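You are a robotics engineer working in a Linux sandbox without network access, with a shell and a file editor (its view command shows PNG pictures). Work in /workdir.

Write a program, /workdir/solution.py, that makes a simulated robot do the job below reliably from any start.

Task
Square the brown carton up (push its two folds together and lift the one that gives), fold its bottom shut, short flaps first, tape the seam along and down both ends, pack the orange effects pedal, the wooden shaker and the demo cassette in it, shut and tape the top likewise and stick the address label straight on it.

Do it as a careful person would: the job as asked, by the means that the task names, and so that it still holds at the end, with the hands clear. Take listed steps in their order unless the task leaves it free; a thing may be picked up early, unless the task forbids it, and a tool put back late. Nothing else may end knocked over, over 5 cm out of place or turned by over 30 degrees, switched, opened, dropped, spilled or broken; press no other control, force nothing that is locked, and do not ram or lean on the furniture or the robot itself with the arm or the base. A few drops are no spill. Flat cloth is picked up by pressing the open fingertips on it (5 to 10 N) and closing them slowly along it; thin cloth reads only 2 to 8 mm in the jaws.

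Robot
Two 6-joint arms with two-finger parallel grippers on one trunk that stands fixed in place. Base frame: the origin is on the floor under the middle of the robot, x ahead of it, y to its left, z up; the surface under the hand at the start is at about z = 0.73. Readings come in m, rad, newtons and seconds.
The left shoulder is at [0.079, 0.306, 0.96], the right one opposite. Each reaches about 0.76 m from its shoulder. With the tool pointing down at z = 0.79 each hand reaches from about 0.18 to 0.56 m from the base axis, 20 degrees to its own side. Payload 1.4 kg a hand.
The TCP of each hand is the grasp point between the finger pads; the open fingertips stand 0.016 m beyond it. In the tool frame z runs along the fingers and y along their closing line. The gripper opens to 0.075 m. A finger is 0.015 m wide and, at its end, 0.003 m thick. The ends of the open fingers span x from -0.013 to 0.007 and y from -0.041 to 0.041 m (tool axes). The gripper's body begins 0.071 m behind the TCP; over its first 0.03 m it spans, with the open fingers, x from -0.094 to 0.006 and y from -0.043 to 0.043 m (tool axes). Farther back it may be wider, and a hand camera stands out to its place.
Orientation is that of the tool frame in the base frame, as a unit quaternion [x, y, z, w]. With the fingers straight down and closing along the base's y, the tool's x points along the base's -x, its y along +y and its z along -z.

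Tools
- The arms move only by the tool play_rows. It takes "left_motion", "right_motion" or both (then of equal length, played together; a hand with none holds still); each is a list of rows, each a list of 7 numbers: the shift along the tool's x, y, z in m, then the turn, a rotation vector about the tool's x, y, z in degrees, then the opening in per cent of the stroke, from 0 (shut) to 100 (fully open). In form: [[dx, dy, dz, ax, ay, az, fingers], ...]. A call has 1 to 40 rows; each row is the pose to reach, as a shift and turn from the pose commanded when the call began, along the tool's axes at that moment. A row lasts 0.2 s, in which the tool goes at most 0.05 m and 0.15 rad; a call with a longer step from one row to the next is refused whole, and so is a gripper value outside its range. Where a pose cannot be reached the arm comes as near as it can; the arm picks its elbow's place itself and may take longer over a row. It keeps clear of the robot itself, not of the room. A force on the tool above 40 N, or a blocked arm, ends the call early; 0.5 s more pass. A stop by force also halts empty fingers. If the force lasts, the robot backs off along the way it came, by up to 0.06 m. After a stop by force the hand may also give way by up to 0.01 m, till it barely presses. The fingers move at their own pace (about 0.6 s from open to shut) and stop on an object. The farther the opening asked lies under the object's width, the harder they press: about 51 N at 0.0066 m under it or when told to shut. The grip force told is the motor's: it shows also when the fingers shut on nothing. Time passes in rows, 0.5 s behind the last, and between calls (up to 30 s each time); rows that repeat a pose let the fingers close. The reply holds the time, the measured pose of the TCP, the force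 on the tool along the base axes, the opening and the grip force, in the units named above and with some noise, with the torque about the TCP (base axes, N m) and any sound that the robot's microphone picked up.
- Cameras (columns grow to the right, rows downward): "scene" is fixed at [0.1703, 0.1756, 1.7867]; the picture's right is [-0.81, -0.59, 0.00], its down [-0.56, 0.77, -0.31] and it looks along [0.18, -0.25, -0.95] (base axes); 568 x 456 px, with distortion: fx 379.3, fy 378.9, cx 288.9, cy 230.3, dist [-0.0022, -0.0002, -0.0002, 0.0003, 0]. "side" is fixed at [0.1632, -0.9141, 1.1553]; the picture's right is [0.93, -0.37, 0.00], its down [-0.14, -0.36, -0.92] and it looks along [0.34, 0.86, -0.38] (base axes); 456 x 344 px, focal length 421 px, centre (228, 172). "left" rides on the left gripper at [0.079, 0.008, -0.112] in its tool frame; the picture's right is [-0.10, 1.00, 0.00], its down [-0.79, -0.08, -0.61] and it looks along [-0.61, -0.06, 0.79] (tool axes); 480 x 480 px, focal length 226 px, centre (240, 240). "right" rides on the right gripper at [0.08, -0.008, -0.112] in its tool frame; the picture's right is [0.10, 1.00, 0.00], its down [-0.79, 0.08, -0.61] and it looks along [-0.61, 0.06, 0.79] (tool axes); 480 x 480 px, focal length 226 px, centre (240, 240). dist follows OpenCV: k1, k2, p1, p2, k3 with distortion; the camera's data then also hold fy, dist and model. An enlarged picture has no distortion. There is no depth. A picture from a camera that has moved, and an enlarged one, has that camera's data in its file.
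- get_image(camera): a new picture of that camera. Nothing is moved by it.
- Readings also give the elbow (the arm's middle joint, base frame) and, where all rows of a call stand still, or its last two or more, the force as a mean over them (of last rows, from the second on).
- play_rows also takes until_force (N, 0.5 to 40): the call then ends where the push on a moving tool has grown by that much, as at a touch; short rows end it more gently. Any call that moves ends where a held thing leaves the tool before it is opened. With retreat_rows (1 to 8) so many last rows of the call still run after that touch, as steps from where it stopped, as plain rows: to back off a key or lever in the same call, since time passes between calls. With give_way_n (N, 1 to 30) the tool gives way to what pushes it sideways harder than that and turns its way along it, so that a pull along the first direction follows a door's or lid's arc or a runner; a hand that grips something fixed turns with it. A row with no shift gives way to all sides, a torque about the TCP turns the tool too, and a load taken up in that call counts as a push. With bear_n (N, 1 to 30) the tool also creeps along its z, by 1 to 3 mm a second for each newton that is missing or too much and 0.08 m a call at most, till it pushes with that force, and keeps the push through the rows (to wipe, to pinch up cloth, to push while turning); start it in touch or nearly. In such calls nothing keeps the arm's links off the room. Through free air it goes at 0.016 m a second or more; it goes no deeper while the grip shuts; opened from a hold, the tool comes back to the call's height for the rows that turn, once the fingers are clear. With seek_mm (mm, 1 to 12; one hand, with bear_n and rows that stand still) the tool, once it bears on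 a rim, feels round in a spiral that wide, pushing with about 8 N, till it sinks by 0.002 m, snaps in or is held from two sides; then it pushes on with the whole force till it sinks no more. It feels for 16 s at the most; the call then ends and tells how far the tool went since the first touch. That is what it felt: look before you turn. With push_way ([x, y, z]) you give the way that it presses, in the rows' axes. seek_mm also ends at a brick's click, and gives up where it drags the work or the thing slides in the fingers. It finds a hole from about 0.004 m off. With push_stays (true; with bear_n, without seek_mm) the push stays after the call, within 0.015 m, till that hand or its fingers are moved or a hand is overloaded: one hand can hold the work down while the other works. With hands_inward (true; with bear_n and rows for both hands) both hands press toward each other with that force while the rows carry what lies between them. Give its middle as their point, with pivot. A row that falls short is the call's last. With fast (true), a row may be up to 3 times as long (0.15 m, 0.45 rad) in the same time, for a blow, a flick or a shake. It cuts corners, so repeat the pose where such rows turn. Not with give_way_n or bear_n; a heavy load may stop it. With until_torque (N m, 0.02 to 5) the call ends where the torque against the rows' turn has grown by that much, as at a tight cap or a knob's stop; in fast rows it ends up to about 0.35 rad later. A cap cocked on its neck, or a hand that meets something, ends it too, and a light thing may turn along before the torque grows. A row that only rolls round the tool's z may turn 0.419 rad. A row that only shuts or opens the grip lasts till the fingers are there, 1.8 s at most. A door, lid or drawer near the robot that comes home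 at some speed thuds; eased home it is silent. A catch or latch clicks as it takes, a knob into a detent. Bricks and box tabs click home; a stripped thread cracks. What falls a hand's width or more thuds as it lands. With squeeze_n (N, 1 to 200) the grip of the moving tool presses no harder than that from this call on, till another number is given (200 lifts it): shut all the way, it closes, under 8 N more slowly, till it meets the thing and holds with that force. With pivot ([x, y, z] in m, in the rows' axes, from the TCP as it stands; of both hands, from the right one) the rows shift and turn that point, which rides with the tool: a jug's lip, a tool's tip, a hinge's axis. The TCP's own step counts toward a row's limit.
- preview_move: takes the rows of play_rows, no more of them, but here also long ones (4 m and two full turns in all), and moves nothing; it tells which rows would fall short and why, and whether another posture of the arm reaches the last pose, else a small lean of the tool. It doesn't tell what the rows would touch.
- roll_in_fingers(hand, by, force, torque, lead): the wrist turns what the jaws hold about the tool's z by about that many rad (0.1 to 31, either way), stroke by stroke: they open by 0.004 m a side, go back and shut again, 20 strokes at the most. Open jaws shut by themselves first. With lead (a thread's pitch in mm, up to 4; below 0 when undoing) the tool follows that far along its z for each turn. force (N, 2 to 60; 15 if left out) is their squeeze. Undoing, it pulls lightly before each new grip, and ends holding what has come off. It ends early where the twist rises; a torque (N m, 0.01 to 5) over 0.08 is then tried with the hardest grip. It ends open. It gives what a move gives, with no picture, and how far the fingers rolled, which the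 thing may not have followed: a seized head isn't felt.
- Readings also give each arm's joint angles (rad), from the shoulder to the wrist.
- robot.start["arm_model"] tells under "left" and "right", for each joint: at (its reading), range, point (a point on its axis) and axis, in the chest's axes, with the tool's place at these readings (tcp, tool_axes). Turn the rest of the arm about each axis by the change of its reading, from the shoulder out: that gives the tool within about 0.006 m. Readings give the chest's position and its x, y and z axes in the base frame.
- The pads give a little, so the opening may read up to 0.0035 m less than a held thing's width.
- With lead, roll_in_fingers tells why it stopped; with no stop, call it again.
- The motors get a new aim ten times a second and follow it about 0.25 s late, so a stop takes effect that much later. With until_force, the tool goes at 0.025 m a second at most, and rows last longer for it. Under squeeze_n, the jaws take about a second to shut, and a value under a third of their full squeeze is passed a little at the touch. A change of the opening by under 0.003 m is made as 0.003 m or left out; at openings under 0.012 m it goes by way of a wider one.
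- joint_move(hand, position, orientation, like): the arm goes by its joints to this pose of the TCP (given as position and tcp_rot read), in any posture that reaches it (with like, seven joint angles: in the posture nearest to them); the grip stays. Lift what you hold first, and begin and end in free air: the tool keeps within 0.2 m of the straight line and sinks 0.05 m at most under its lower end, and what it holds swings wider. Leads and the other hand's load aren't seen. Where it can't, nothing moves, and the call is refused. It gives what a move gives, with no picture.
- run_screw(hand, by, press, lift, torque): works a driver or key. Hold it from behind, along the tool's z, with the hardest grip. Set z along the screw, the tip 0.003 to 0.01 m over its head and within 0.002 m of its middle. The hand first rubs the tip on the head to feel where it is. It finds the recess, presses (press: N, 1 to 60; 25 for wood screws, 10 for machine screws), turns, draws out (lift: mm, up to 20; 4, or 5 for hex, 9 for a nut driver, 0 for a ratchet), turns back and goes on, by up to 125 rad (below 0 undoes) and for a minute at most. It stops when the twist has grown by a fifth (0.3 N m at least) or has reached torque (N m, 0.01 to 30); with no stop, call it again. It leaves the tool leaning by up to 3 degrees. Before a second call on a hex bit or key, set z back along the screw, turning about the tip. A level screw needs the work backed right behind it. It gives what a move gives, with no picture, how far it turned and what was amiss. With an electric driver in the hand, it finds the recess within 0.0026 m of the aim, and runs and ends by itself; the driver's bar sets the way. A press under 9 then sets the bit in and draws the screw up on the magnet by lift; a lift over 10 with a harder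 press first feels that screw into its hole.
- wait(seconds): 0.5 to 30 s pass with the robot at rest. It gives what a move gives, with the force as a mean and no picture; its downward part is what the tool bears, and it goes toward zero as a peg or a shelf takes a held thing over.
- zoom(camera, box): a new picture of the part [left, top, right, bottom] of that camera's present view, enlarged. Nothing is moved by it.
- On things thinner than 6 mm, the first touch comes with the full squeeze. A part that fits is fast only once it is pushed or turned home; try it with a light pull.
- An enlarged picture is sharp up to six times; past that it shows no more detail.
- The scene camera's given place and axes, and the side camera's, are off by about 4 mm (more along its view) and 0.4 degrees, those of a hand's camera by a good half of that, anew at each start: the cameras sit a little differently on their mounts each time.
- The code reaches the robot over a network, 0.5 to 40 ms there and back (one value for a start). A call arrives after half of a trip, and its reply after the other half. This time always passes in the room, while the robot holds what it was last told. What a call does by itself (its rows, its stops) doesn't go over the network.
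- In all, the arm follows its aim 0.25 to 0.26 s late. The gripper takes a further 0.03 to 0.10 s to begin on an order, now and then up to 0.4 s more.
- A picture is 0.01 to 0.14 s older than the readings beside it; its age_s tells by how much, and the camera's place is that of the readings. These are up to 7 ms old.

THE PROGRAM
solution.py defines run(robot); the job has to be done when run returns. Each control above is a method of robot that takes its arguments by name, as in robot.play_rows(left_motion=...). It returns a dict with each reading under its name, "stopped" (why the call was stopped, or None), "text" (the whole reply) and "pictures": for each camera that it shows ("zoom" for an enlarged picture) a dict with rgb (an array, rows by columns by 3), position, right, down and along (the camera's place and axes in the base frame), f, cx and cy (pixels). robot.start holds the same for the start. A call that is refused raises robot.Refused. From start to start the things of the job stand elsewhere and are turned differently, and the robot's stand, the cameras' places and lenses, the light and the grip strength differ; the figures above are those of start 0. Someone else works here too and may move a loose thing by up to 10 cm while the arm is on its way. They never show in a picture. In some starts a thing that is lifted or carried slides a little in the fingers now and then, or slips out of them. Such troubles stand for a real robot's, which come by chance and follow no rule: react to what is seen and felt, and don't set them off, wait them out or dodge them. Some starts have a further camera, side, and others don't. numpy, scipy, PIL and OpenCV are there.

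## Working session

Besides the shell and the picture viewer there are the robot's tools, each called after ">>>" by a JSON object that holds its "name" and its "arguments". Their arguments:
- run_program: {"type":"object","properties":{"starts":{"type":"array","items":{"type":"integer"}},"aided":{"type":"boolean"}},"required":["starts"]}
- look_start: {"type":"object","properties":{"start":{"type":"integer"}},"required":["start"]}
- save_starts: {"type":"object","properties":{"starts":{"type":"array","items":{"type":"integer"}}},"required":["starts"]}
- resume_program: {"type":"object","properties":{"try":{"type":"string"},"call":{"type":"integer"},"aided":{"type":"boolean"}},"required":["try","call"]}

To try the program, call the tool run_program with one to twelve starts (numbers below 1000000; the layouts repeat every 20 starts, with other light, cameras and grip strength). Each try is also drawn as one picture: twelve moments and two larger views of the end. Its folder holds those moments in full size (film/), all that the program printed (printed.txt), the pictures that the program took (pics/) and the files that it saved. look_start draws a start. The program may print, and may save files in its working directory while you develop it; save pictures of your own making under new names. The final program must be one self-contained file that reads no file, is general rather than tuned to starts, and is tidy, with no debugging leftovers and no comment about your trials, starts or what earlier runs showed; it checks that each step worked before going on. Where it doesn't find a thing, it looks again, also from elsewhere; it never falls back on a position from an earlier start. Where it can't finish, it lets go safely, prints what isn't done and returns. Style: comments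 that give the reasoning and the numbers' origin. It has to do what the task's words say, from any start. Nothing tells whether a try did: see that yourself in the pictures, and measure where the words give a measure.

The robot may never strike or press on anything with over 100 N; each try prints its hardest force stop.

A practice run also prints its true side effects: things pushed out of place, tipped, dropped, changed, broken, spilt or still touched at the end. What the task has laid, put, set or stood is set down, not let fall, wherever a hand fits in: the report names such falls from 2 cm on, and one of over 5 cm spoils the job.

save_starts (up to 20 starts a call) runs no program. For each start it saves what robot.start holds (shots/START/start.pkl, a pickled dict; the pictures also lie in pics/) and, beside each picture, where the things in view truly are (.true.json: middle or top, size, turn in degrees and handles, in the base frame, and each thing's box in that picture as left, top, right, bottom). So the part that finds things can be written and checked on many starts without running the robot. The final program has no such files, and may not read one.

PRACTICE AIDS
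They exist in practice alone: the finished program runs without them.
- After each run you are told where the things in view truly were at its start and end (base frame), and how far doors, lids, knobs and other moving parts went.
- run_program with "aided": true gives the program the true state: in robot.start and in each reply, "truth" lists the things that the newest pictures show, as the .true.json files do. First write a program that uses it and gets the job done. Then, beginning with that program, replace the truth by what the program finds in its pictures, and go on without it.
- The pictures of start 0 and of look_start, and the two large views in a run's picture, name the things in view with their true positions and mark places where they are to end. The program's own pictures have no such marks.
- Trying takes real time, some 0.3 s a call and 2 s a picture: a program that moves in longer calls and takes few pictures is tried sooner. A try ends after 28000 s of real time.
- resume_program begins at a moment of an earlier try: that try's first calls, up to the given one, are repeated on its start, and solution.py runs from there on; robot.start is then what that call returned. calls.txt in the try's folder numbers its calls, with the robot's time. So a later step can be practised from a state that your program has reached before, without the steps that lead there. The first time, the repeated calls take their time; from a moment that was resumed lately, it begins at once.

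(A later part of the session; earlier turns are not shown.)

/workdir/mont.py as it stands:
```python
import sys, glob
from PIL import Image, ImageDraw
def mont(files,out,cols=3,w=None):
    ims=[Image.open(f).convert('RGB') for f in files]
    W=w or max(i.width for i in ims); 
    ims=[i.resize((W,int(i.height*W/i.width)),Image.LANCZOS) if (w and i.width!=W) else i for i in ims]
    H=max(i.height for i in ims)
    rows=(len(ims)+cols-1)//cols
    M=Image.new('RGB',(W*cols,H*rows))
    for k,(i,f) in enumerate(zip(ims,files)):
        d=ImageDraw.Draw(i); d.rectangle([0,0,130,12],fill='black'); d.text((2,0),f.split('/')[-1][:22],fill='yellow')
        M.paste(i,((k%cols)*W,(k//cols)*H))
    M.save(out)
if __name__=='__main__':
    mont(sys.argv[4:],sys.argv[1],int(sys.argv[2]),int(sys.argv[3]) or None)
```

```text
truly, at the end (base frame, m): brown carton middle [0.489, -0.152, 0.782], turned -55.0 degrees; orange effects pedal middle [0.44, -0.244, 0.757], turned -54.0 degrees; brown carton inside top [0.426, -0.197, 0.738], turned -55.0 degrees; wooden shaker middle [0.405, -0.187, 0.754], turned -54.0 degrees; demo cassette middle [0.426, -0.209, 0.768], turned 36.0 degrees; address label middle [0.401, -0.209, 0.835], turned -144.0 degrees; woofer ring middle [0.315, 0.295, 0.735], turned -90.0 degrees; woofer middle [0.315, 0.415, 0.759], turned -90.0 degrees; brass thumb nut middle [0.295, 0.513, 0.737], turned -90.0 degrees; grey baffle middle [0.49, 0.288, 0.741], turned 0.0 degrees; plywood frame middle [0.49, 0.435, 0.742], turned 0.0 degrees; label feeder middle [0.526, 0.105, 0.767], turned -90.0 degrees; speaker back panel middle [0.47, 0.615, 0.788], turned -90.0 degrees
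truly, parts that move: brown carton back bottom flap turns from 90 (shut) to 0 (open) degrees: 0 at the start, -5 to 90.3 on the way, 90 at the end; brown carton back wall turns from 90 (shut) to 0 (open) degrees: 178 at the start, 45 to 178 on the way, 90.7 at the end; brown carton right bottom flap turns from 90 (shut) to 0 (open) degrees: -0 at the start, -0 to 133.4 on the way, 89.7 at the end; brown carton right wall turns from 90 (shut) to 0 (open) degrees: 2 at the start, 2 to 135 on the way, 89.3 at the end; brown carton front bottom flap turns from 90 (shut) to 0 (open) degrees: 0 at the start, -1.5 to 90.4 on the way, 90 at the end; brown carton left bottom flap turns from 90 (shut) to 0 (open) degrees: 0 at the start, 0 to 166.5 on the way, 89.7 at the end; brown carton left wall turns from 90 (shut) to 0 (open) degrees: 2 at the start, 2 to 135 on the way, 89.3 at the end; brown carton back top flap turns from 90 (shut) to 0 (open) degrees: 0 at the start, -2.5 to 90.3 on the way, 90.1 at the end
The carton is packed, taped and labelled.

start 118: the program ran to its end; ended at 1238 s after 679 calls; force stops 0; side effects: none; picture: runs/120_start118/film.png
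truly, at the start (base frame, m): brown carton middle [0.451, -0.067, 0.732], turned -86.0 degrees; orange effects pedal middle [0.393, 0.119, 0.749], turned -84.0 degrees; brown carton inside top [0.407, -0.07, 0.808], turned -86.0 degrees; wooden shaker middle [0.456, 0.195, 0.748], turned 97.0 degrees; demo cassette middle [0.617, 0.0, 0.765], turned -92.0 degrees; address label middle [0.57, 0.192, 0.805], turned -88.0 degrees; brown carton left bottom flap middle [0.365, -0.043, 0.738], turned to 0.0 degrees (shut 90.0, open 0.0); brown carton front bottom flap middle [0.363, -0.073, 0.732], turned to 0.0 degrees (shut 90.0, open 0.0); woofer middle [0.365, 0.515, 0.759], turned -90.0 degrees; brown carton back bottom flap middle [0.373, -0.223, 0.741], turned to 0.0 degrees (shut 90.0, open 0.0); woofer ring middle [0.365, 0.395, 0.735], turned -90.0 degrees; brown carton left wall middle [0.449, -0.037, 0.738], turned to 2.0 degrees (shut 90.0, open 0.0); brass thumb nut middle [0.345, 0.613, 0.737], turned -90.0 degrees; brown carton right bottom flap middle [0.379, -0.252, 0.734], turned to -0.0 degrees (shut 90.0, open 0.0); brown carton back wall middle [0.462, -0.216, 0.741], turned to 178.0 degrees (shut 90.0, open 0.0); brass thumb nut middle [0.4, 0.613, 0.737], turned -90.0 degrees
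truly, at the end (base frame, m): brown carton middle [0.509, -0.073, 0.782], turned -47.0 degrees; orange effects pedal middle [0.47, -0.169, 0.757], turned -46.0 degrees; brown carton inside top [0.452, -0.125, 0.738], turned -47.0 degrees; wooden shaker middle [0.427, -0.122, 0.754], turned 134.0 degrees; demo cassette middle [0.454, -0.138, 0.768], turned -138.0 degrees; address label middle [0.43, -0.143, 0.835], turned -138.0 degrees; woofer ring middle [0.365, 0.395, 0.735], turned -90.0 degrees; woofer middle [0.365, 0.515, 0.759], turned -90.0 degrees; brown carton back wall middle [0.397, -0.178, 0.782], turned to 91.0 degrees (shut 90.0, open 0.0); brown carton back top flap middle [0.425, -0.152, 0.833], turned to 90.1 degrees (shut 90.0, open 0.0); grey baffle middle [0.54, 0.388, 0.741], turned 0.0 degrees; label feeder middle [0.596, 0.193, 0.767], turned -88.0 degrees; red tape gun middle [0.488, -0.388, 0.759], turned 3.0 degrees; brown carton right top flap middle [0.499, -0.176, 0.829], turned to 89.9 degrees (shut 90.0, open 0.0); brown carton left top flap middle [0.407, -0.074, 0.827], turned to 93.4 degrees (shut 90.0, open 0.0); plywood frame middle [0.54, 0.535, 0.742], turned 0.0 degrees
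truly, parts that move: brown carton left bottom flap turns from 90 (shut) to 0 (open) degrees: 0 at the start, 0 to 168.6 on the way, 89.7 at the end; brown carton front bottom flap turns from 90 (shut) to 0 (open) degrees: 0 at the start, -1.7 to 90.5 on the way, 90 at the end; brown carton back bottom flap turns from 90 (shut) to 0 (open) degrees: 0 at the start, -5.3 to 90.3 on the way, 90 at the end; brown carton left wall turns from 90 (shut) to 0 (open) degrees: 2 at the start, 2 to 135 on the way, 89 at the end; brown carton right bottom flap turns from 90 (shut) to 0 (open) degrees: -0 at the start, -0 to 134.2 on the way, 89.7 at the end; brown carton back wall turns from 90 (shut) to 0 (open) degrees: 178 at the start, 45 to 178 on the way, 91 at the end; brown carton right wall turns from 90 (shut) to 0 (open) degrees: 2 at the start, 2 to 135 on the way, 89 at the end; brown carton left top flap turns from 90 (shut) to 0 (open) degrees: 0 at the start, 0 to 169.8 on the way, 93.4 at the end
The carton is packed, taped and labelled.

start 119: the program ran to its end; ended at 1200 s after 630 calls; force stops 0; side effects: none; picture: runs/120_start119/film.png
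truly, at the start (base frame, m): brown carton middle [0.399, -0.097, 0.732], turned -94.0 degrees; orange effects pedal middle [0.338, 0.073, 0.749], turned -87.0 degrees; brown carton inside top [0.354, -0.094, 0.808], turned -94.0 degrees; wooden shaker middle [0.393, 0.157, 0.748], turned 61.0 degrees; demo cassette middle [0.596, -0.097, 0.765], turned -84.0 degrees; address label middle [0.523, 0.14, 0.805], turned -98.0 degrees; brown carton back bottom flap middle [0.299, -0.24, 0.741], turned to 0.0 degrees (shut 90.0, open 0.0); brown carton back wall middle [0.387, -0.246, 0.741], turned to 178.0 degrees (shut 90.0, open 0.0); brown carton right bottom flap middle [0.3, -0.27, 0.734], turned to -0.0 degrees (shut 90.0, open 0.0); brown carton right wall middle [0.385, -0.277, 0.734], turned to 2.0 degrees (shut 90.0, open 0.0); brown carton front bottom flap middle [0.31, -0.09, 0.732], turned to 0.0 degrees (shut 90.0, open 0.0); brown carton left bottom flap middle [0.316, -0.06, 0.738], turned to 0.0 degrees (shut 90.0, open 0.0); brown carton left wall middle [0.401, -0.067, 0.738], turned to 2.0 degrees (shut 90.0, open 0.0); brown carton back top flap middle [0.476, -0.253, 0.741], turned to 0.0 degrees (shut 90.0, open 0.0); brown carton right top flap middle [0.47, -0.283, 0.734], turned to -0.0 degrees (shut 90.0, open 0.0); brown carton front top flap middle [0.487, -0.104, 0.732], turned to 0.0 degrees (shut 90.0, open 0.0)
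truly, at the end (base frame, m): brown carton middle [0.476, -0.171, 0.782], turned -55.0 degrees; orange effects pedal middle [0.42, -0.26, 0.757], turned -55.0 degrees; brown carton inside top [0.413, -0.215, 0.738], turned -55.0 degrees; wooden shaker middle [0.389, -0.203, 0.754], turned -55.0 degrees; demo cassette middle [0.411, -0.225, 0.768], turned 36.0 degrees; address label middle [0.389, -0.227, 0.835], turned -145.0 degrees; woofer ring middle [0.315, 0.345, 0.735], turned -90.0 degrees; grey baffle middle [0.49, 0.338, 0.741], turned 0.0 degrees; woofer middle [0.315, 0.465, 0.759], turned -90.0 degrees; plywood frame middle [0.49, 0.485, 0.742], turned 0.0 degrees; label feeder middle [0.549, 0.136, 0.767], turned -98.0 degrees; brown carton back wall middle [0.351, -0.26, 0.782], turned to 90.4 degrees (shut 90.0, open 0.0); brown carton back top flap middle [0.382, -0.238, 0.833], turned to 90.1 degrees (shut 90.0, open 0.0); red tape gun middle [0.442, -0.455, 0.759], turned 3.0 degrees; brown carton right top flap middle [0.453, -0.272, 0.829], turned to 89.9 degrees (shut 90.0, open 0.0); brown carton right wall middle [0.474, -0.303, 0.782], turned to 89.6 degrees (shut 90.0, open 0.0)
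truly, parts that move: brown carton back bottom flap turns from 90 (shut) to 0 (open) degrees: 0 at the start, -4.9 to 90.3 on the way, 90 at the end; brown carton back wall turns from 90 (shut) to 0 (open) degrees: 178 at the start, 45 to 178 on the way, 90.4 at the end; brown carton right bottom flap turns from 90 (shut) to 0 (open) degrees: -0 at the start, -0 to 134.6 on the way, 89.7 at the end; brown carton right wall turns from 90 (shut) to 0 (open) degrees: 2 at the start, 2 to 135 on the way, 89.6 at the end; brown carton front bottom flap turns from 90 (shut) to 0 (open) degrees: 0 at the start, -2.5 to 90.5 on the way, 90 at the end; brown carton left bottom flap turns from 90 (shut) to 0 (open) degrees: 0 at the start, -0.1 to 167.7 on the way, 89.7 at the end; brown carton left wall turns from 90 (shut) to 0 (open) degrees: 2 at the start, 2 to 135 on the way, 89.6 at the end; brown carton back top flap turns from 90 (shut) to 0 (open) degrees: 0 at the start, -3.2 to 90.4 on the way, 90.1 at the end
The carton is packed, taped and labelled.

start 120: the program ran to its end; ended at 1333 s after 712 calls; force stops 1, the hardest at 40 N; side effects: none; picture: runs/120_start120/film.png
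truly, at the start (base frame, m): brown carton middle [0.436, -0.219, 0.732], turned -69.0 degrees; orange effects pedal middle [0.396, -0.019, 0.749], turned 48.0 degrees; brown carton inside top [0.394, -0.234, 0.808], turned -69.0 degrees; wooden shaker middle [0.445, 0.092, 0.748], turned -69.0 degrees; demo cassette middle [0.648, -0.266, 0.765], turned -70.0 degrees; address label middle [0.6, 0.052, 0.805], turned -88.0 degrees; woofer middle [0.365, 0.365, 0.759], turned -90.0 degrees; brass thumb nut middle [0.345, 0.463, 0.737], turned -90.0 degrees; brown carton front bottom flap middle [0.353, -0.25, 0.732], turned to 0.0 degrees (shut 90.0, open 0.0); brown carton left bottom flap middle [0.346, -0.22, 0.738], turned to 0.0 degrees (shut 90.0, open 0.0); brown carton back bottom flap middle [0.405, -0.39, 0.741], turned to 0.0 degrees (shut 90.0, open 0.0); brass thumb nut middle [0.4, 0.463, 0.737], turned -90.0 degrees; brown carton left wall middle [0.425, -0.19, 0.738], turned to 2.0 degrees (shut 90.0, open 0.0); brown carton right bottom flap middle [0.42, -0.417, 0.734], turned to -0.0 degrees (shut 90.0, open 0.0); brown carton back wall middle [0.489, -0.359, 0.741], turned to 178.0 degrees (shut 90.0, open 0.0); woofer ring middle [0.365, 0.245, 0.735], turned -90.0 degrees
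truly, at the end (base frame, m): brown carton middle [0.498, -0.137, 0.782], turned -54.0 degrees; orange effects pedal middle [0.45, -0.23, 0.757], turned 125.0 degrees; brown carton inside top [0.435, -0.182, 0.738], turned -54.0 degrees; wooden shaker middle [0.419, -0.172, 0.754], turned -53.0 degrees; demo cassette middle [0.44, -0.194, 0.768], turned -145.0 degrees; address label middle [0.413, -0.2, 0.835], turned -143.0 degrees; woofer middle [0.365, 0.365, 0.759], turned -90.0 degrees; woofer ring middle [0.365, 0.245, 0.735], turned -90.0 degrees; brass thumb nut middle [0.4, 0.463, 0.737], turned -90.0 degrees; plywood frame middle [0.54, 0.385, 0.742], turned 0.0 degrees; grey baffle middle [0.54, 0.238, 0.741], turned 0.0 degrees; brown carton back wall middle [0.374, -0.228, 0.782], turned to 90.9 degrees (shut 90.0, open 0.0); speaker back panel middle [0.52, 0.565, 0.788], turned -90.0 degrees; brown carton back top flap middle [0.405, -0.206, 0.833], turned to 90.1 degrees (shut 90.0, open 0.0); label feeder middle [0.626, 0.053, 0.767], turned -87.0 degrees; oak parts strip middle [0.375, 0.635, 0.736], turned -90.0 degrees
truly, parts that move: brown carton front bottom flap turns from 90 (shut) to 0 (open) degrees: 0 at the start, 0 to 90.5 on the way, 90 at the end; brown carton left bottom flap turns from 90 (shut) to 0 (open) degrees: 0 at the start, -0.2 to 172 on the way, 89.7 at the end; brown carton back bottom flap turns from 90 (shut) to 0 (open) degrees: 0 at the start, -2.7 to 90.3 on the way, 90 at the end; brown carton left wall turns from 90 (shut) to 0 (open) degrees: 2 at the start, 2 to 135 on the way, 89.1 at the end; brown carton right bottom flap turns from 90 (shut) to 0 (open) degrees: -0 at the start, -0 to 137.4 on the way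, 89.7 at the end; brown carton back wall turns from 90 (shut) to 0 (open) degrees: 178 at the start, 45 to 178 on the way, 90.9 at the end; brown carton left top flap turns from 90 (shut) to 0 (open) degrees: 0 at the start, 0 to 172 on the way, 93.5 at the end; brown carton front top flap turns from 90 (shut) to 0 (open) degrees: 0 at the start, -0.7 to 90.3 on the way, 90.2 at the end
The carton is packed, taped and labelled.

start 121: the program ran to its end; ended at 1232 s after 644 calls; force stops 0; side effects: none; picture: runs/120_start121/film.png
truly, at the start (base frame, m): orange effects pedal middle [0.484, 0.063, 0.749], turned 8.0 degrees; brown carton inside top [0.324, -0.13, 0.808], turned -85.0 degrees; wooden shaker middle [0.323, 0.118, 0.748], turned 21.0 degrees; demo cassette middle [0.591, -0.09, 0.765], turned -116.0 degrees; address label middle [0.591, 0.115, 0.805], turned -70.0 degrees; woofer middle [0.365, 0.415, 0.759], turned -90.0 degrees; brass thumb nut middle [0.345, 0.513, 0.737], turned -90.0 degrees; brass thumb nut middle [0.4, 0.513, 0.737], turned -90.0 degrees; woofer ring middle [0.365, 0.295, 0.735], turned -90.0 degrees; brown carton left bottom flap middle [0.282, -0.104, 0.738], turned to 0.0 degrees (shut 90.0, open 0.0); brown carton front bottom flap middle [0.28, -0.134, 0.732], turned to 0.0 degrees (shut 90.0, open 0.0); brown carton back bottom flap middle [0.293, -0.283, 0.741], turned to 0.0 degrees (shut 90.0, open 0.0); brown carton left wall middle [0.366, -0.097, 0.738], turned to 2.0 degrees (shut 90.0, open 0.0); brown carton back wall middle [0.381, -0.276, 0.741], turned to 178.0 degrees (shut 90.0, open 0.0); brown carton right bottom flap middle [0.299, -0.313, 0.734], turned to -0.0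 degrees (shut 90.0, open 0.0); brown carton right wall middle [0.384, -0.306, 0.734], turned to 2.0 degrees (shut 90.0, open 0.0)
truly, at the end (base frame, m): brown carton middle [0.479, -0.164, 0.782], turned -58.0 degrees; orange effects pedal middle [0.423, -0.249, 0.757], turned -56.0 degrees; brown carton inside top [0.414, -0.204, 0.738], turned -58.0 degrees; wooden shaker middle [0.394, -0.193, 0.754], turned -57.0 degrees; demo cassette middle [0.414, -0.215, 0.768], turned 33.0 degrees; address label middle [0.396, -0.22, 0.835], turned -148.0 degrees; woofer ring middle [0.365, 0.295, 0.735], turned -90.0 degrees; woofer middle [0.365, 0.415, 0.759], turned -90.0 degrees; grey baffle middle [0.54, 0.288, 0.741], turned 0.0 degrees; plywood frame middle [0.54, 0.435, 0.742], turned 0.0 degrees; brass thumb nut middle [0.4, 0.513, 0.737], turned -90.0 degrees; brass thumb nut middle [0.345, 0.513, 0.737], turned -90.0 degrees; label feeder middle [0.616, 0.124, 0.767], turned -70.0 degrees; brown carton back top flap middle [0.382, -0.226, 0.833], turned to 90.1 degrees (shut 90.0, open 0.0); brown carton back wall middle [0.35, -0.246, 0.782], turned to 90.8 degrees (shut 90.0, open 0.0); brown carton right top flap middle [0.451, -0.263, 0.829], turned to 89.9 degrees (shut 90.0, open 0.0)
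truly, parts that move: brown carton left bottom flap turns from 90 (shut) to 0 (open) degrees: 0 at the start, 0 to 169.9 on the way, 89.7 at the end; brown carton front bottom flap turns from 90 (shut) to 0 (open) degrees: 0 at the start, -1.3 to 90.3 on the way, 90 at the end; brown carton back bottom flap turns from 90 (shut) to 0 (open) degrees: 0 at the start, -3.7 to 90.3 on the way, 90 at the end; brown carton left wall turns from 90 (shut) to 0 (open) degrees: 2 at the start, 2 to 135 on the way, 89.2 at the end; brown carton back wall turns from 90 (shut) to 0 (open) degrees: 178 at the start, 45 to 178 on the way, 90.8 at the end; brown carton right bottom flap turns from 90 (shut) to 0 (open) degrees: -0 at the start, -0 to 133.9 on the way, 89.7 at the end; brown carton right wall turns from 90 (shut) to 0 (open) degrees: 2 at the start, 2 to 135 on the way, 89.2 at the end; brown carton left top flap turns from 90 (shut) to 0 (open) degrees: 0 at the start, 0 to 167.8 on the way, 94.1 at the end
The carton is packed, taped and labelled.

start 122: the program ran to its end; ended at 1417 s after 732 calls; force stops 0; side effects: none; picture: runs/120_start122/film.png
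truly, at the start (base frame, m): brown carton middle [0.336, -0.112, 0.732], turned -70.0 degrees; orange effects pedal middle [0.331, 0.083, 0.749], turned 110.0 degrees; brown carton inside top [0.294, -0.127, 0.808], turned -70.0 degrees; wooden shaker middle [0.355, 0.195, 0.748], turned -46.0 degrees; demo cassette middle [0.562, -0.156, 0.765], turned -78.0 degrees; address label middle [0.527, 0.138, 0.805], turned -113.0 degrees; brown carton back wall middle [0.387, -0.253, 0.741], turned to 178.0 degrees (shut 90.0, open 0.0); brown carton back bottom flap middle [0.304, -0.283, 0.741], turned to 0.0 degrees (shut 90.0, open 0.0); brown carton left wall middle [0.326, -0.083, 0.738], turned to 2.0 degrees (shut 90.0, open 0.0); brown carton front bottom flap middle [0.253, -0.142, 0.732], turned to 0.0 degrees (shut 90.0, open 0.0); brown carton left bottom flap middle [0.246, -0.112, 0.738], turned to 0.0 degrees (shut 90.0, open 0.0); brown carton back top flap middle [0.471, -0.223, 0.741], turned to 0.0 degrees (shut 90.0, open 0.0); brown carton front top flap middle [0.42, -0.082, 0.732], turned to 0.0 degrees (shut 90.0, open 0.0); brown carton left top flap middle [0.406, -0.055, 0.738], turned to 0.0 degrees (shut 90.0, open 0.0); red tape gun middle [0.474, -0.45, 0.759], turned -3.0 degrees; label feeder middle [0.551, 0.127, 0.767], turned -113.0 degrees
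truly, at the end (base frame, m): brown carton middle [0.53, -0.085, 0.782], turned -47.0 degrees; orange effects pedal middle [0.494, -0.178, 0.757], turned 136.0 degrees; brown carton inside top [0.474, -0.137, 0.738], turned -47.0 degrees; wooden shaker middle [0.452, -0.133, 0.754], turned -46.0 degrees; demo cassette middle [0.478, -0.148, 0.768], turned -136.0 degrees; address label middle [0.454, -0.153, 0.835], turned -138.0 degrees; woofer ring middle [0.315, 0.345, 0.735], turned -90.0 degrees; grey baffle middle [0.49, 0.338, 0.741], turned 0.0 degrees; woofer middle [0.315, 0.465, 0.759], turned -90.0 degrees; plywood frame middle [0.49, 0.485, 0.742], turned 0.0 degrees; label feeder middle [0.551, 0.127, 0.767], turned -113.0 degrees; red tape gun middle [0.478, -0.45, 0.759], turned -4.0 degrees; brass thumb nut middle [0.35, 0.563, 0.737], turned -90.0 degrees; brass thumb nut middle [0.295, 0.563, 0.737], turned -90.0 degrees; brown carton back wall middle [0.419, -0.191, 0.782], turned to 91.2 degrees (shut 90.0, open 0.0); brown carton back top flap middle [0.447, -0.165, 0.833], turned to 90.1 degrees (shut 90.0, open 0.0)
truly, parts that move: brown carton back wall turns from 90 (shut) to 0 (open) degrees: 178 at the start, 45 to 178 on the way, 91.2 at the end; brown carton back bottom flap turns from 90 (shut) to 0 (open) degrees: 0 at the start, -4.8 to 90.3 on the way, 90 at the end; brown carton left wall turns from 90 (shut) to 0 (open) degrees: 2 at the start, 2 to 135 on the way, 88.8 at the end; brown carton front bottom flap turns from 90 (shut) to 0 (open) degrees: 0 at the start, -1.6 to 90.5 on the way, 90 at the end; brown carton left bottom flap turns from 90 (shut) to 0 (open) degrees: 0 at the start, 0 to 168.3 on the way, 89.7 at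 the end; brown carton back top flap turns from 90 (shut) to 0 (open) degrees: 0 at the start, -2.5 to 90.7 on the way, 90.1 at the end; brown carton front top flap turns from 90 (shut) to 0 (open) degrees: 0 at the start, -2.9 to 90.3 on the way, 90.2 at the end; brown carton left top flap turns from 90 (shut) to 0 (open) degrees: 0 at the start, 0 to 172 on the way, 96.5 at the end
Trouble at 338 s: there is no room for the hands.
The carton is packed, taped and labelled.

start 123: the program ran to its end; ended at 1275 s after 686 calls; force stops 0; side effects: none; picture: runs/120_start123/film.png
truly, at the start (base frame, m): brown carton middle [0.425, -0.185, 0.732], turned -90.0 degrees; orange effects pedal middle [0.465, 0.059, 0.749], turned 99.0 degrees; brown carton inside top [0.38, -0.185, 0.808], turned -90.0 degrees; wooden shaker middle [0.466, -0.027, 0.748], turned 109.0 degrees; demo cassette middle [0.61, -0.137, 0.765], turned -70.0 degrees; address label middle [0.582, 0.065, 0.805], turned -83.0 degrees; woofer middle [0.365, 0.365, 0.759], turned -90.0 degrees; brass thumb nut middle [0.345, 0.463, 0.737], turned -90.0 degrees; brown carton front bottom flap middle [0.336, -0.185, 0.732], turned to 0.0 degrees (shut 90.0, open 0.0); brown carton left bottom flap middle [0.34, -0.155, 0.738], turned to 0.0 degrees (shut 90.0, open 0.0); brown carton back bottom flap middle [0.336, -0.335, 0.741], turned to 0.0 degrees (shut 90.0, open 0.0); brass thumb nut middle [0.4, 0.463, 0.737], turned -90.0 degrees; brown carton left wall middle [0.425, -0.155, 0.738], turned to 2.0 degrees (shut 90.0, open 0.0); brown carton back wall middle [0.425, -0.335, 0.741], turned to 178.0 degrees (shut 90.0, open 0.0); brown carton right bottom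 flap middle [0.34, -0.365, 0.734], turned to -0.0 degrees (shut 90.0, open 0.0); woofer ring middle [0.365, 0.245, 0.735], turned -90.0 degrees
truly, at the end (base frame, m): brown carton middle [0.499, -0.198, 0.782], turned -63.0 degrees; orange effects pedal middle [0.439, -0.28, 0.757], turned 118.0 degrees; brown carton inside top [0.431, -0.233, 0.738], turned -63.0 degrees; wooden shaker middle [0.414, -0.22, 0.754], turned 118.0 degrees; demo cassette middle [0.431, -0.244, 0.768], turned -153.0 degrees; address label middle [0.405, -0.242, 0.835], turned -152.0 degrees; woofer middle [0.365, 0.365, 0.759], turned -90.0 degrees; woofer ring middle [0.365, 0.245, 0.735], turned -90.0 degrees; brown carton back top flap middle [0.397, -0.252, 0.833], turned to 90.1 degrees (shut 90.0, open 0.0); brown carton back wall middle [0.363, -0.269, 0.782], turned to 90.7 degrees (shut 90.0, open 0.0); brown carton right top flap middle [0.462, -0.295, 0.829], turned to 89.9 degrees (shut 90.0, open 0.0); plywood frame middle [0.54, 0.385, 0.742], turned 0.0 degrees; grey baffle middle [0.54, 0.238, 0.741], turned 0.0 degrees; brown carton right wall middle [0.48, -0.329, 0.782], turned to 89.3 degrees (shut 90.0, open 0.0); brown carton left top flap middle [0.4, -0.172, 0.827], turned to 93.3 degrees (shut 90.0, open 0.0); brown carton front top flap middle [0.465, -0.215, 0.833], turned to 90.2 degrees (shut 90.0, open 0.0)
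truly, parts that move: brown carton front bottom flap turns from 90 (shut) to 0 (open) degrees: 0 at the start, 0 to 90.3 on the way, 90 at the end; brown carton left bottom flap turns from 90 (shut) to 0 (open) degrees: 0 at the start, 0 to 169 on the way, 89.7 at the end; brown carton back bottom flap turns from 90 (shut) to 0 (open) degrees: 0 at the start, -3.7 to 90.3 on the way, 90 at the end; brown carton left wall turns from 90 (shut) to 0 (open) degrees: 2 at the start, 2 to 134.6 on the way, 89.3 at the end; brown carton back wall turns from 90 (shut) to 0 (open) degrees: 178 at the start, 45.4 to 178 on the way, 90.7 at the end; brown carton right bottom flap turns from 90 (shut) to 0 (open) degrees: -0 at the start, -0 to 133.1 on the way, 89.7 at the end; brown carton right wall turns from 90 (shut) to 0 (open) degrees: 2 at the start, 2 to 134.6 on the way, 89.3 at the end; brown carton left top flap turns from 90 (shut) to 0 (open) degrees: 0 at the start, 0 to 167.5 on the way, 93.3 at the end
The carton is packed, taped and labelled.
```

```bash
cd /workdir; ls runs/120_start116 runs/120_start112; ls runs/120_start116/pics | wc -l; cat runs/120_start116/printed.txt; grep -n "" runs/120_start112/calls.txt | sed -n '355,400p' | cut -c1-150
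```

```text
runs/120_start112:
calls.txt
film
film.png
pics
printed.txt
solution.py

runs/120_start116:
calls.txt
film
film.png
pics
printed.txt
solution.py
260
The shaker has slipped out of the hand.
The carton is packed, taped and labelled.
355:355 657.3 s play_rows
356:356 661.8 s play_rows
357:357 665.3 s play_rows
358:358 668.4 s play_rows
359:359 671.5 s play_rows
360:360 677.6 s play_rows
361:361 677.6 s preview_move
362:362 679.9 s play_rows
363:363 680.9 s play_rows
364:364 681.8 s play_rows
365:365 682.7 s play_rows
366:366 683.6 s play_rows
367:367 684.5 s play_rows
368:368 685.8 s play_rows
369:369 687.3 s play_rows
370:370 689.0 s play_rows
371:371 690.7 s play_rows
372:372 692.6 s play_rows
373:373 694.5 s play_rows
374:374 697.6 s play_rows
375:375 700.2 s play_rows
376:376 705.0 s play_rows
377:377 728.8 s play_rows
378:378 731.1 s play_rows
379:379 732.7 s play_rows
380:380 742.5 s play_rows
381:381 744.6 s play_rows
382:382 745.3 s play_rows
383:383 753.4 s play_rows
384:384 755.7 s play_rows
385:385 756.4 s play_rows
386:386 761.3 s play_rows
387:387 763.6 s play_rows
388:388 764.4 s play_rows
389:389 773.2 s play_rows
390:390 774.0 s play_rows
391:391 785.3 s play_rows
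392:392 787.6 s play_rows
393:393 788.4 s play_rows
394:394 797.6 s play_rows
395:395 800.0 s play_rows
396:396 800.7 s play_rows
397:397 809.4 s play_rows
```

View /workdir/runs/120_start112/film.png

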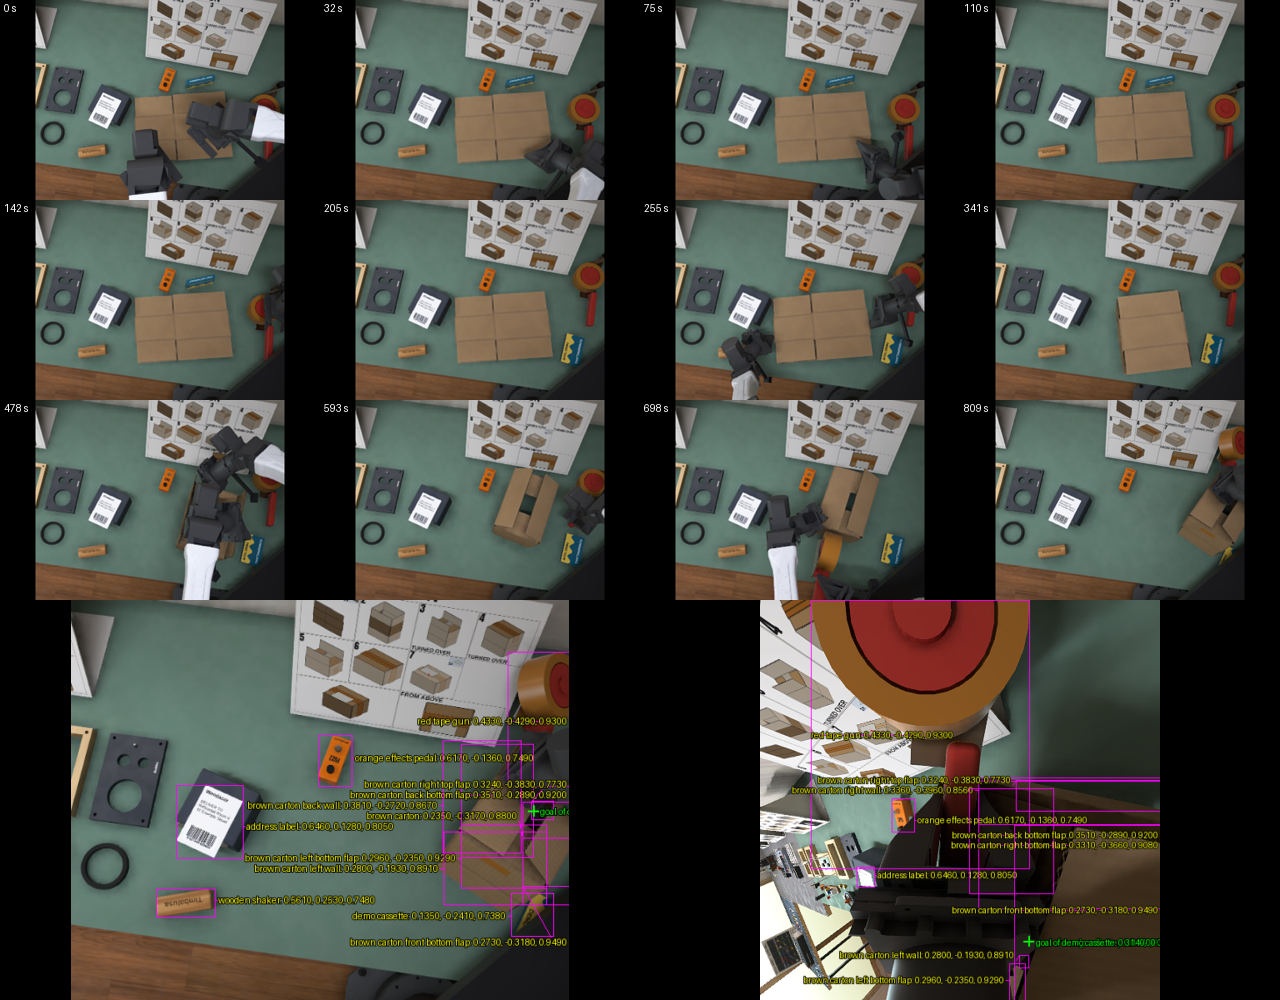

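View /workdir/runs/120_start116/film.png

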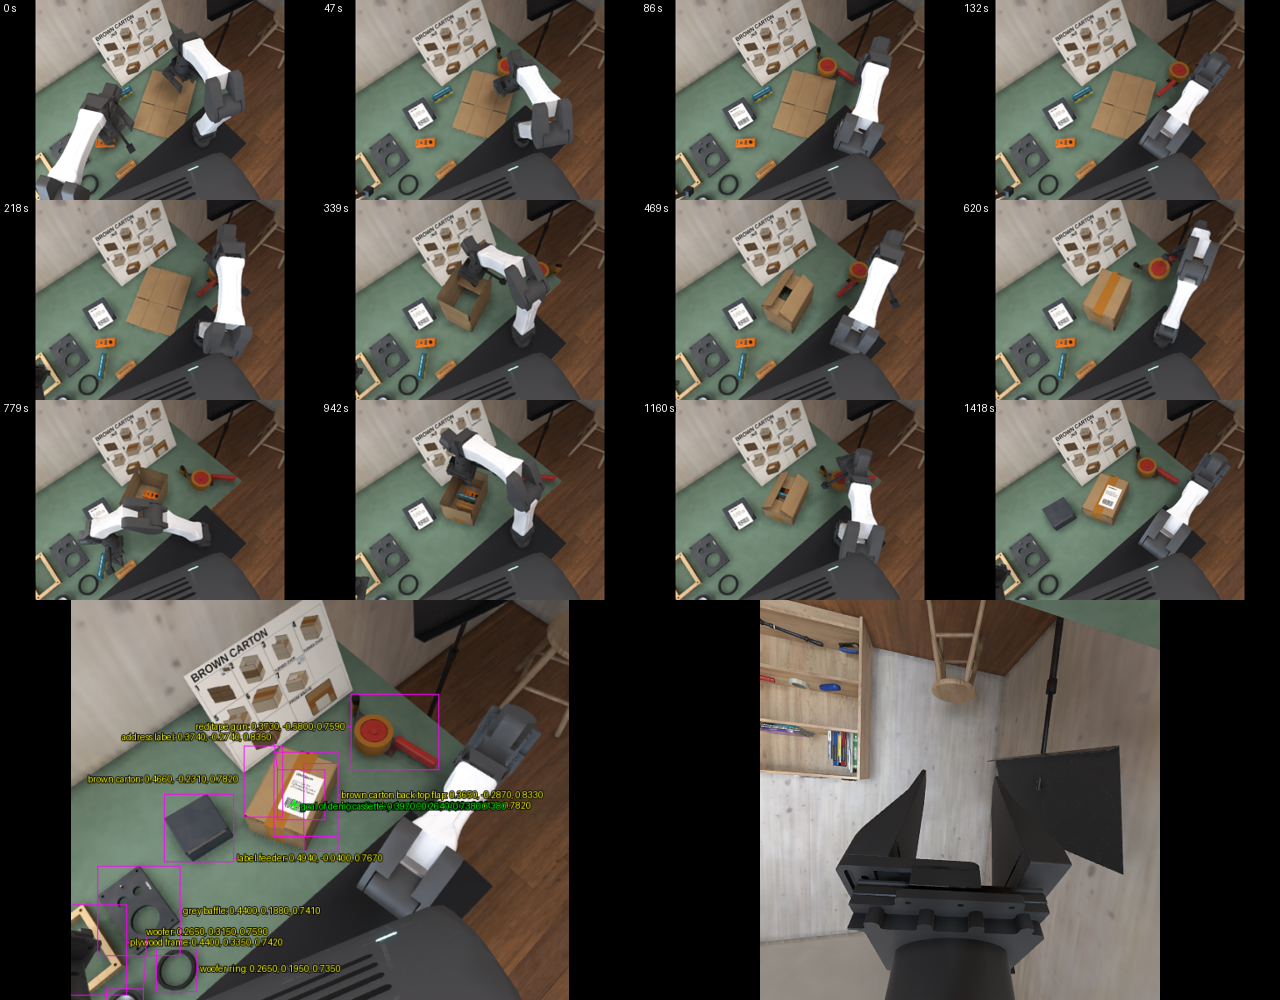

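```bash
cd /workdir; ls runs/120_start116/film; ls runs/120_start116/pics | grep png | sed -n '60,130p' | tr '\n' ' '; awk '$2>760 && $2<960' runs/120_start116/calls.txt | grep -v play_rows | tr '\n' ';' | cut -c1-1500
```

```text
00_0s.png
01_47s.png
02_86s.png
03_132s.png
04_218s.png
05_339s.png
06_469s.png
07_620s.png
08_779s.png
09_942s.png
10_1160s.png
11_1418s.png
291_zoom.png 298_right.png 311_zoom.png 312_zoom.png 317_right.png 370_zoom.png 371_zoom.png 375_left.png 380_right.png 392_zoom.png 393_zoom.png 403_zoom.png 405_zoom.png 406_zoom.png 410_right.png 412_zoom.png 413_zoom.png 422_right.png 432_zoom.png 433_zoom.png 434_zoom.png 435_zoom.png 444_zoom.png 445_zoom.png 450_left.png 461_zoom.png 462_zoom.png 467_right.png 475_zoom.png 476_zoom.png 477_zoom.png 478_scene.png 479_zoom.png 480_zoom.png 484_left.png 495_zoom.png 496_zoom.png 501_right.png 508_right.png 523_right.png 529_right.png 559_zoom.png 561_zoom.png 562_zoom.png 586_zoom.png 588_zoom.png 589_zoom.png 608_zoom.png 611_zoom.png 612_zoom.png 631_zoom.png 633_zoom.png 634_zoom.png 660_zoom.png 675_zoom.png 685_zoom.png 690_right.png 741_zoom.png 742_zoom.png 747_left.png 752_right.png 759_left.png 764_left.png 766_zoom.png 799_zoom.png 800_zoom.png 802_zoom.png 803_zoom.png 807_right.png 818_zoom.png 819_zoom.png 386 770.0 s zoom;387 770.1 s zoom;388 770.3 s zoom;389 770.4 s zoom;397 790.1 s zoom;398 790.3 s zoom;403 799.6 s get_image;414 818.9 s zoom;415 819.0 s zoom;419 825.6 s get_image;427 841.7 s zoom;428 842.1 s zoom;429 844.1 s zoom;430 845.2 s get_image;431 845.3 s zoom;432 845.4 s zoom;436 852.8 s get_image;447 870.9 s zoom;448 871.0 s zoom;453 881.8 s get_image;459 893.3 s get_image;474 915.0 s get_image;480 928.6 s get_image;
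```

```bash
cd /workdir; P=runs/120_start116/pics; python3 mont.py /tmp/m116.png 4 380 $P/461_zoom.png $P/467_right.png $P/475_zoom.png $P/478_scene.png $P/480_zoom.png $P/484_left.png $P/496_zoom.png $P/501_right.png $P/508_right.png $P/523_right.png $P/529_right.png runs/120_start116/film/09_942s.png; P=runs/120_start112/pics; ls $P | grep png | tail -14 | tr '\n' ' '; sed -n '60,95p' runs/120_start112/calls.txt | tr '\n' ';'
```

```text
221_right.png 222_zoom.png 223_zoom.png 235_zoom.png 248_zoom.png 270_zoom.png 294_zoom.png 323_zoom.png 341_zoom.png 351_zoom.png 358_right.png 369_zoom.png 370_zoom.png 375_right.png 60 110.6 s zoom;61 110.7 s get_image;62 110.7 s zoom;63 110.8 s zoom;64 110.9 s get_image;65 111.0 s zoom;66 111.1 s zoom;67 111.1 s get_image;68 117.0 s zoom;69 134.1 s play_rows;70 138.2 s play_rows;71 139.3 s play_rows;72 140.2 s play_rows;73 141.1 s play_rows;74 142.1 s play_rows;75 142.1 s get_image;76 143.6 s play_rows;77 145.5 s play_rows;78 146.8 s play_rows;79 148.4 s play_rows;80 149.5 s play_rows;81 150.4 s play_rows;82 151.3 s play_rows;83 152.6 s play_rows;84 154.1 s play_rows;85 155.4 s play_rows;86 159.2 s play_rows;87 159.2 s zoom;88 159.5 s zoom;89 165.0 s play_rows;90 165.9 s play_rows;91 166.8 s play_rows;92 167.7 s play_rows;93 167.7 s get_image;94 169.3 s play_rows;95 171.2 s play_rows;
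```

View /tmp/m116.png

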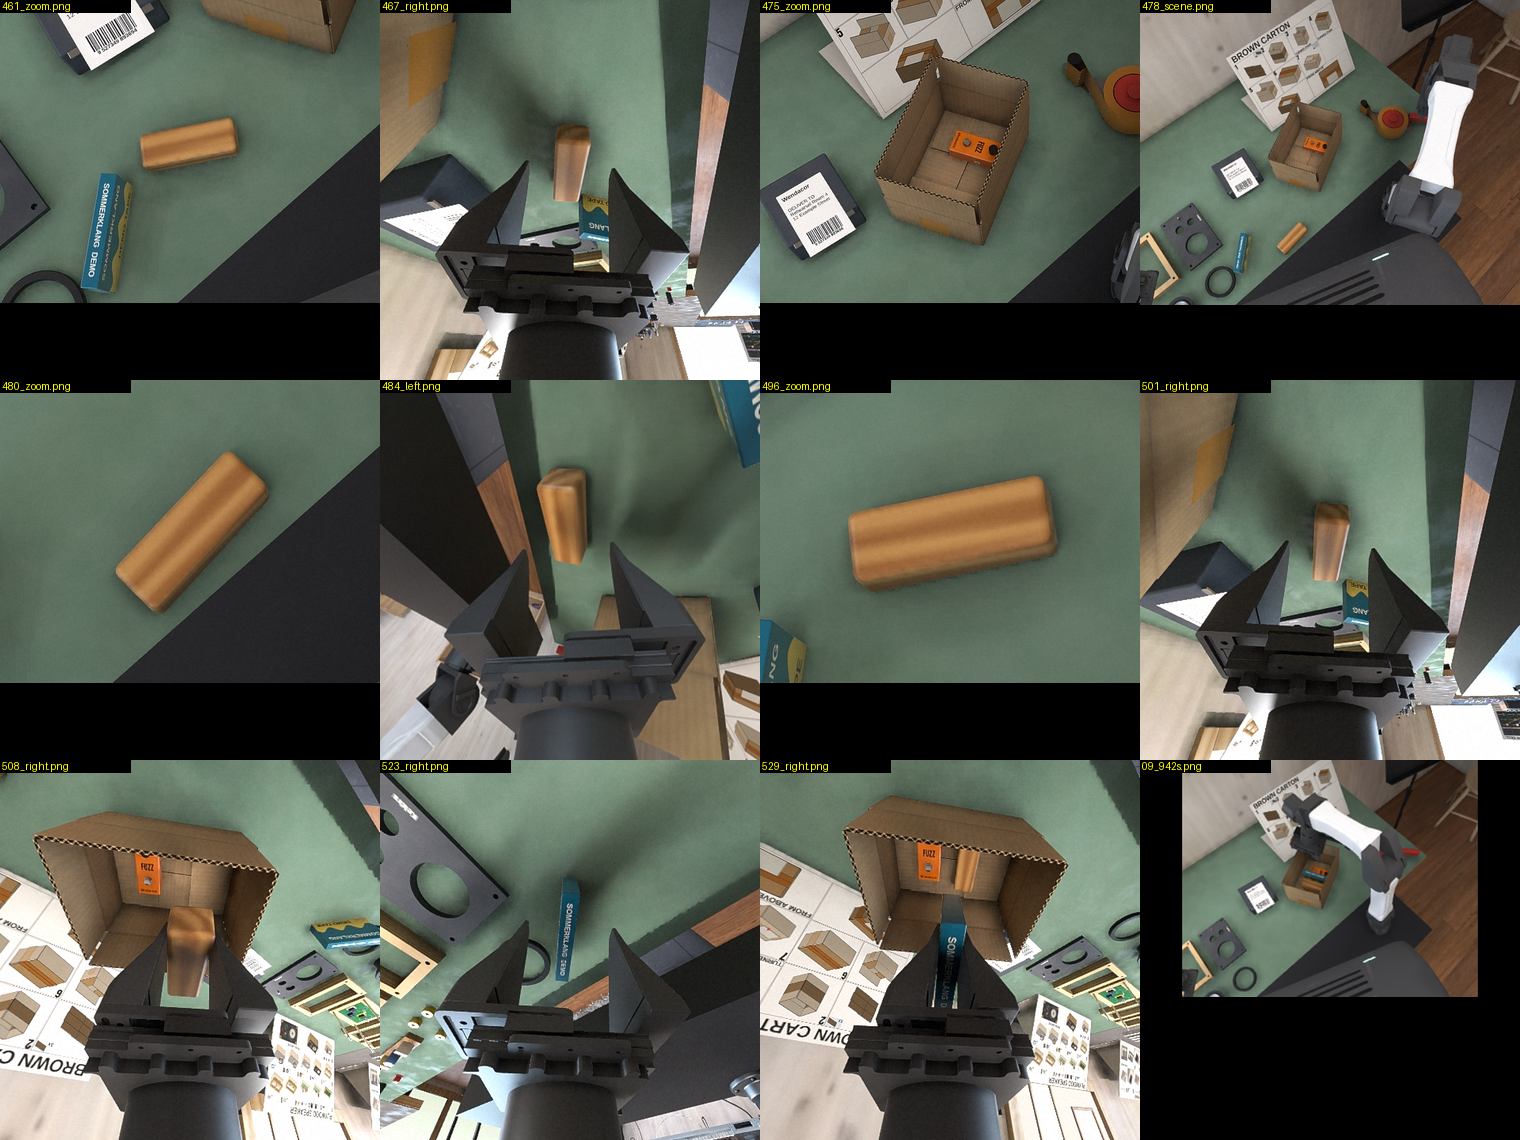

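```bash
cd /workdir; grep -n "def move" -A62 src/c_*.py src/b_*.py src/e_*.py | cut -d- -f3- | cut -c1-180; sed -n '95,112p' runs/120_start112/calls.txt | tr '\n' ';'; grep -n "def put_back" -A22 src/j_handle.py | cut -c1-180;  P=runs/120_start112/pics; ls $P | grep png | sed -n '36,52p' | tr '\n' ' '
```

```text
src/b_body.py:89:    def move(self, paths, speed=0.15, spin=35.0, hold=0, **options):
        """Lead the hands through their lists of poses (m/s, degrees/s); both keep in step.

        A number in a list is a new opening in m. Returns why the move was stopped, or None.
        """
        paths = {h: list(p) if isinstance(p, (list, tuple)) else [p] for h, p in paths.items()}
        now = {h: (self.cmd[h], self.grip[h]) for h in paths}
        rows = []
        for k in range(max(len(p) for p in paths.values())):
            goal, count = dict(now), 1
            for h, path in paths.items():
                if k < len(path) and isinstance(path[k], Pose):
                    goal[h] = (path[k], now[h][1])
                    far, angle = now[h][0].gap(path[k])
                    # A row lasts 0.2 s and may go 0.05 m and 0.15 rad, of which the correction may take a little.
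                    count = max(count, int(np.ceil(max(far / min(0.2 * speed, 0.045),
                                                       angle / min(0.2 * spin * DEG, 0.135)) - 1e-6)))
                elif k < len(path):
                    goal[h] = (now[h][0], float(np.clip(path[k], 0, 0.075)))
            rows += [{h: (now[h][0].toward(goal[h][0], i / count), goal[h][1]) for h in paths}
                     for i in range(1, count + 1)]
            now = goal
        rows += [now] * hold
        for first in range(0, len(rows), 40):
            stopped = self.play(rows[first:first + 40], options)
            if stopped:
                return stopped
        return None

    def glide(self, paths, **options):
        """A move that nothing should stop."""
        stopped = self.move(paths, **options)
        if stopped:
            raise (Slipped if "held thing" in stopped else Failed)(f"a move was stopped: {stopped}")

    def motions(self, rows):
        """Rows of {hand: (pose, opening)} as the robot takes them."""
        motions = {}
        for h in rows[0]:
            poses = Pose.stack([self.cmd[h]] + [row[h][0] for row in rows])
            told = self.correction(h, self.arm[h].solve(poses)[0]).inv() * poses
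            steps = told[0].inv() * told[1:]
            openings = [row[h][1] / 0.00075 for row in rows]
            motions[h + "_motion"] = np.column_stack([steps.p, rotvec(steps.R) / DEG, np.clip(openings, 0, 100)]).tolist()
        return motions

    def allowed(self, paths):
        """Whether the robot would let the hands go through these equally long lists of poses."""
        rows = [{h: (pose, self.grip[h]) for h, pose in zip(paths, poses)} for poses in zip(*paths.values())]
        return "fall short" not in self.robot.preview_move(**self.motions(rows))["text"]

    def play(self, rows, options):
        """Play up to 40 rows, and work out where the robot's commands have been left."""
        before = {h: self.pose(h) for h in HANDS}
        reply = self.call("play_rows", **self.motions(rows), **options)
        stopped = reply["stopped"]
        short = re.search(r"(\w+) hand out of reach[^:]*: row \d+[^;]*; short by ([\d.]+)", reply["text"])
        found = re.search(r"row (\d+)", stopped or (short.group() if short else ""))  # either one ends the call
        last = min(int(found.group(1)), len(rows)) if found else len(rows)
        self.grip.update({h: opening for h, (_, opening) in rows[last - 1 if stopped else -1].items()})
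        if stopped and "now the measured one" in reply["text"]:
            self.cmd = {h: self.pose(h) if h in rows[0] else before[h] for h in HANDS}
            return stopped
95 171.2 s play_rows;96 172.5 s play_rows;97 177.2 s play_rows;98 178.3 s play_rows;99 179.2 s play_rows;100 180.3 s play_rows;101 182.0 s play_rows;102 183.3 s play_rows;103 185.9 s play_rows;104 185.9 s zoom;105 189.9 s play_rows;106 192.7 s play_rows;107 195.0 s play_rows;108 205.1 s play_rows;109 209.8 s play_rows;110 209.8 s zoom;111 215.9 s zoom;112 225.3 s play_rows;299:    def put_back(self, hand):
300-        """Set what a hand holds down where it was taken, or else at the nearest place that the hand has room at."""
301-        (thing, tool), frame = self.held[hand], self.last_seen
302-        if self.ease(hand, frame * tool, self.obstacles()[1:]) < 0:
303-            frames = self.free_places(thing, [])
304-            ease = self.ease(hand, frames * tool, self.obstacles()[1:])
305-            frame = frames[int((np.minimum(ease, 0.5) - np.linalg.norm(frames.p - frame.p, axis=1)).argmax())]
306-        self.put(hand, frame)
307-
308-    def free_places(self, thing, keep_off):
309-        """Frames, on a 2 cm grid, where a thing lies well on the bench and has room around it."""
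310-        frames = flat_pose(*grid(np.arange(0.2, 0.7, 0.02), np.arange(-0.72, 0.32, 0.02), np.arange(-90, 91, 15)))
311-        middle = frames(thing.blocks[-1 if len(thing.blocks) == 1 else 1].frame.p)
312-        frames = frames[(self.ground.depth(middle) > 0.06) & (self.ground.depth(frames(np.vstack(thing.hulls))).min(-1) > 0)
313-                        & (self.trunk[0].distance(middle + 0.06 * UP) > 0.05)]
314-        return frames[self.has_room(thing, frames, keep_off)]
315-
316-    def has_room(self, thing, frames, keep_off=()):
317-        shell = np.vstack([balls for block in thing.blocks for balls in (block.balls(0.025), sized(block.corners(), 0.0))])
318-        balls = placed(shell, frames)
319-        free = clearance(balls, self.obstacles(thing)[1:] + self.trunk) > 0.008
320-        if keep_off:
321-            free[free] = self.gap_to(keep_off, thing, balls[free]) > 0.014
077_scene.png 078_zoom.png 079_zoom.png 080_scene.png 081_zoom.png 091_right.png 105_zoom.png 106_zoom.png 112_right.png 124_zoom.png 133_zoom.png 134_zoom.png 143_right.png 176_zoom.png 182_right.png 184_zoom.png 188_scene.png 
```

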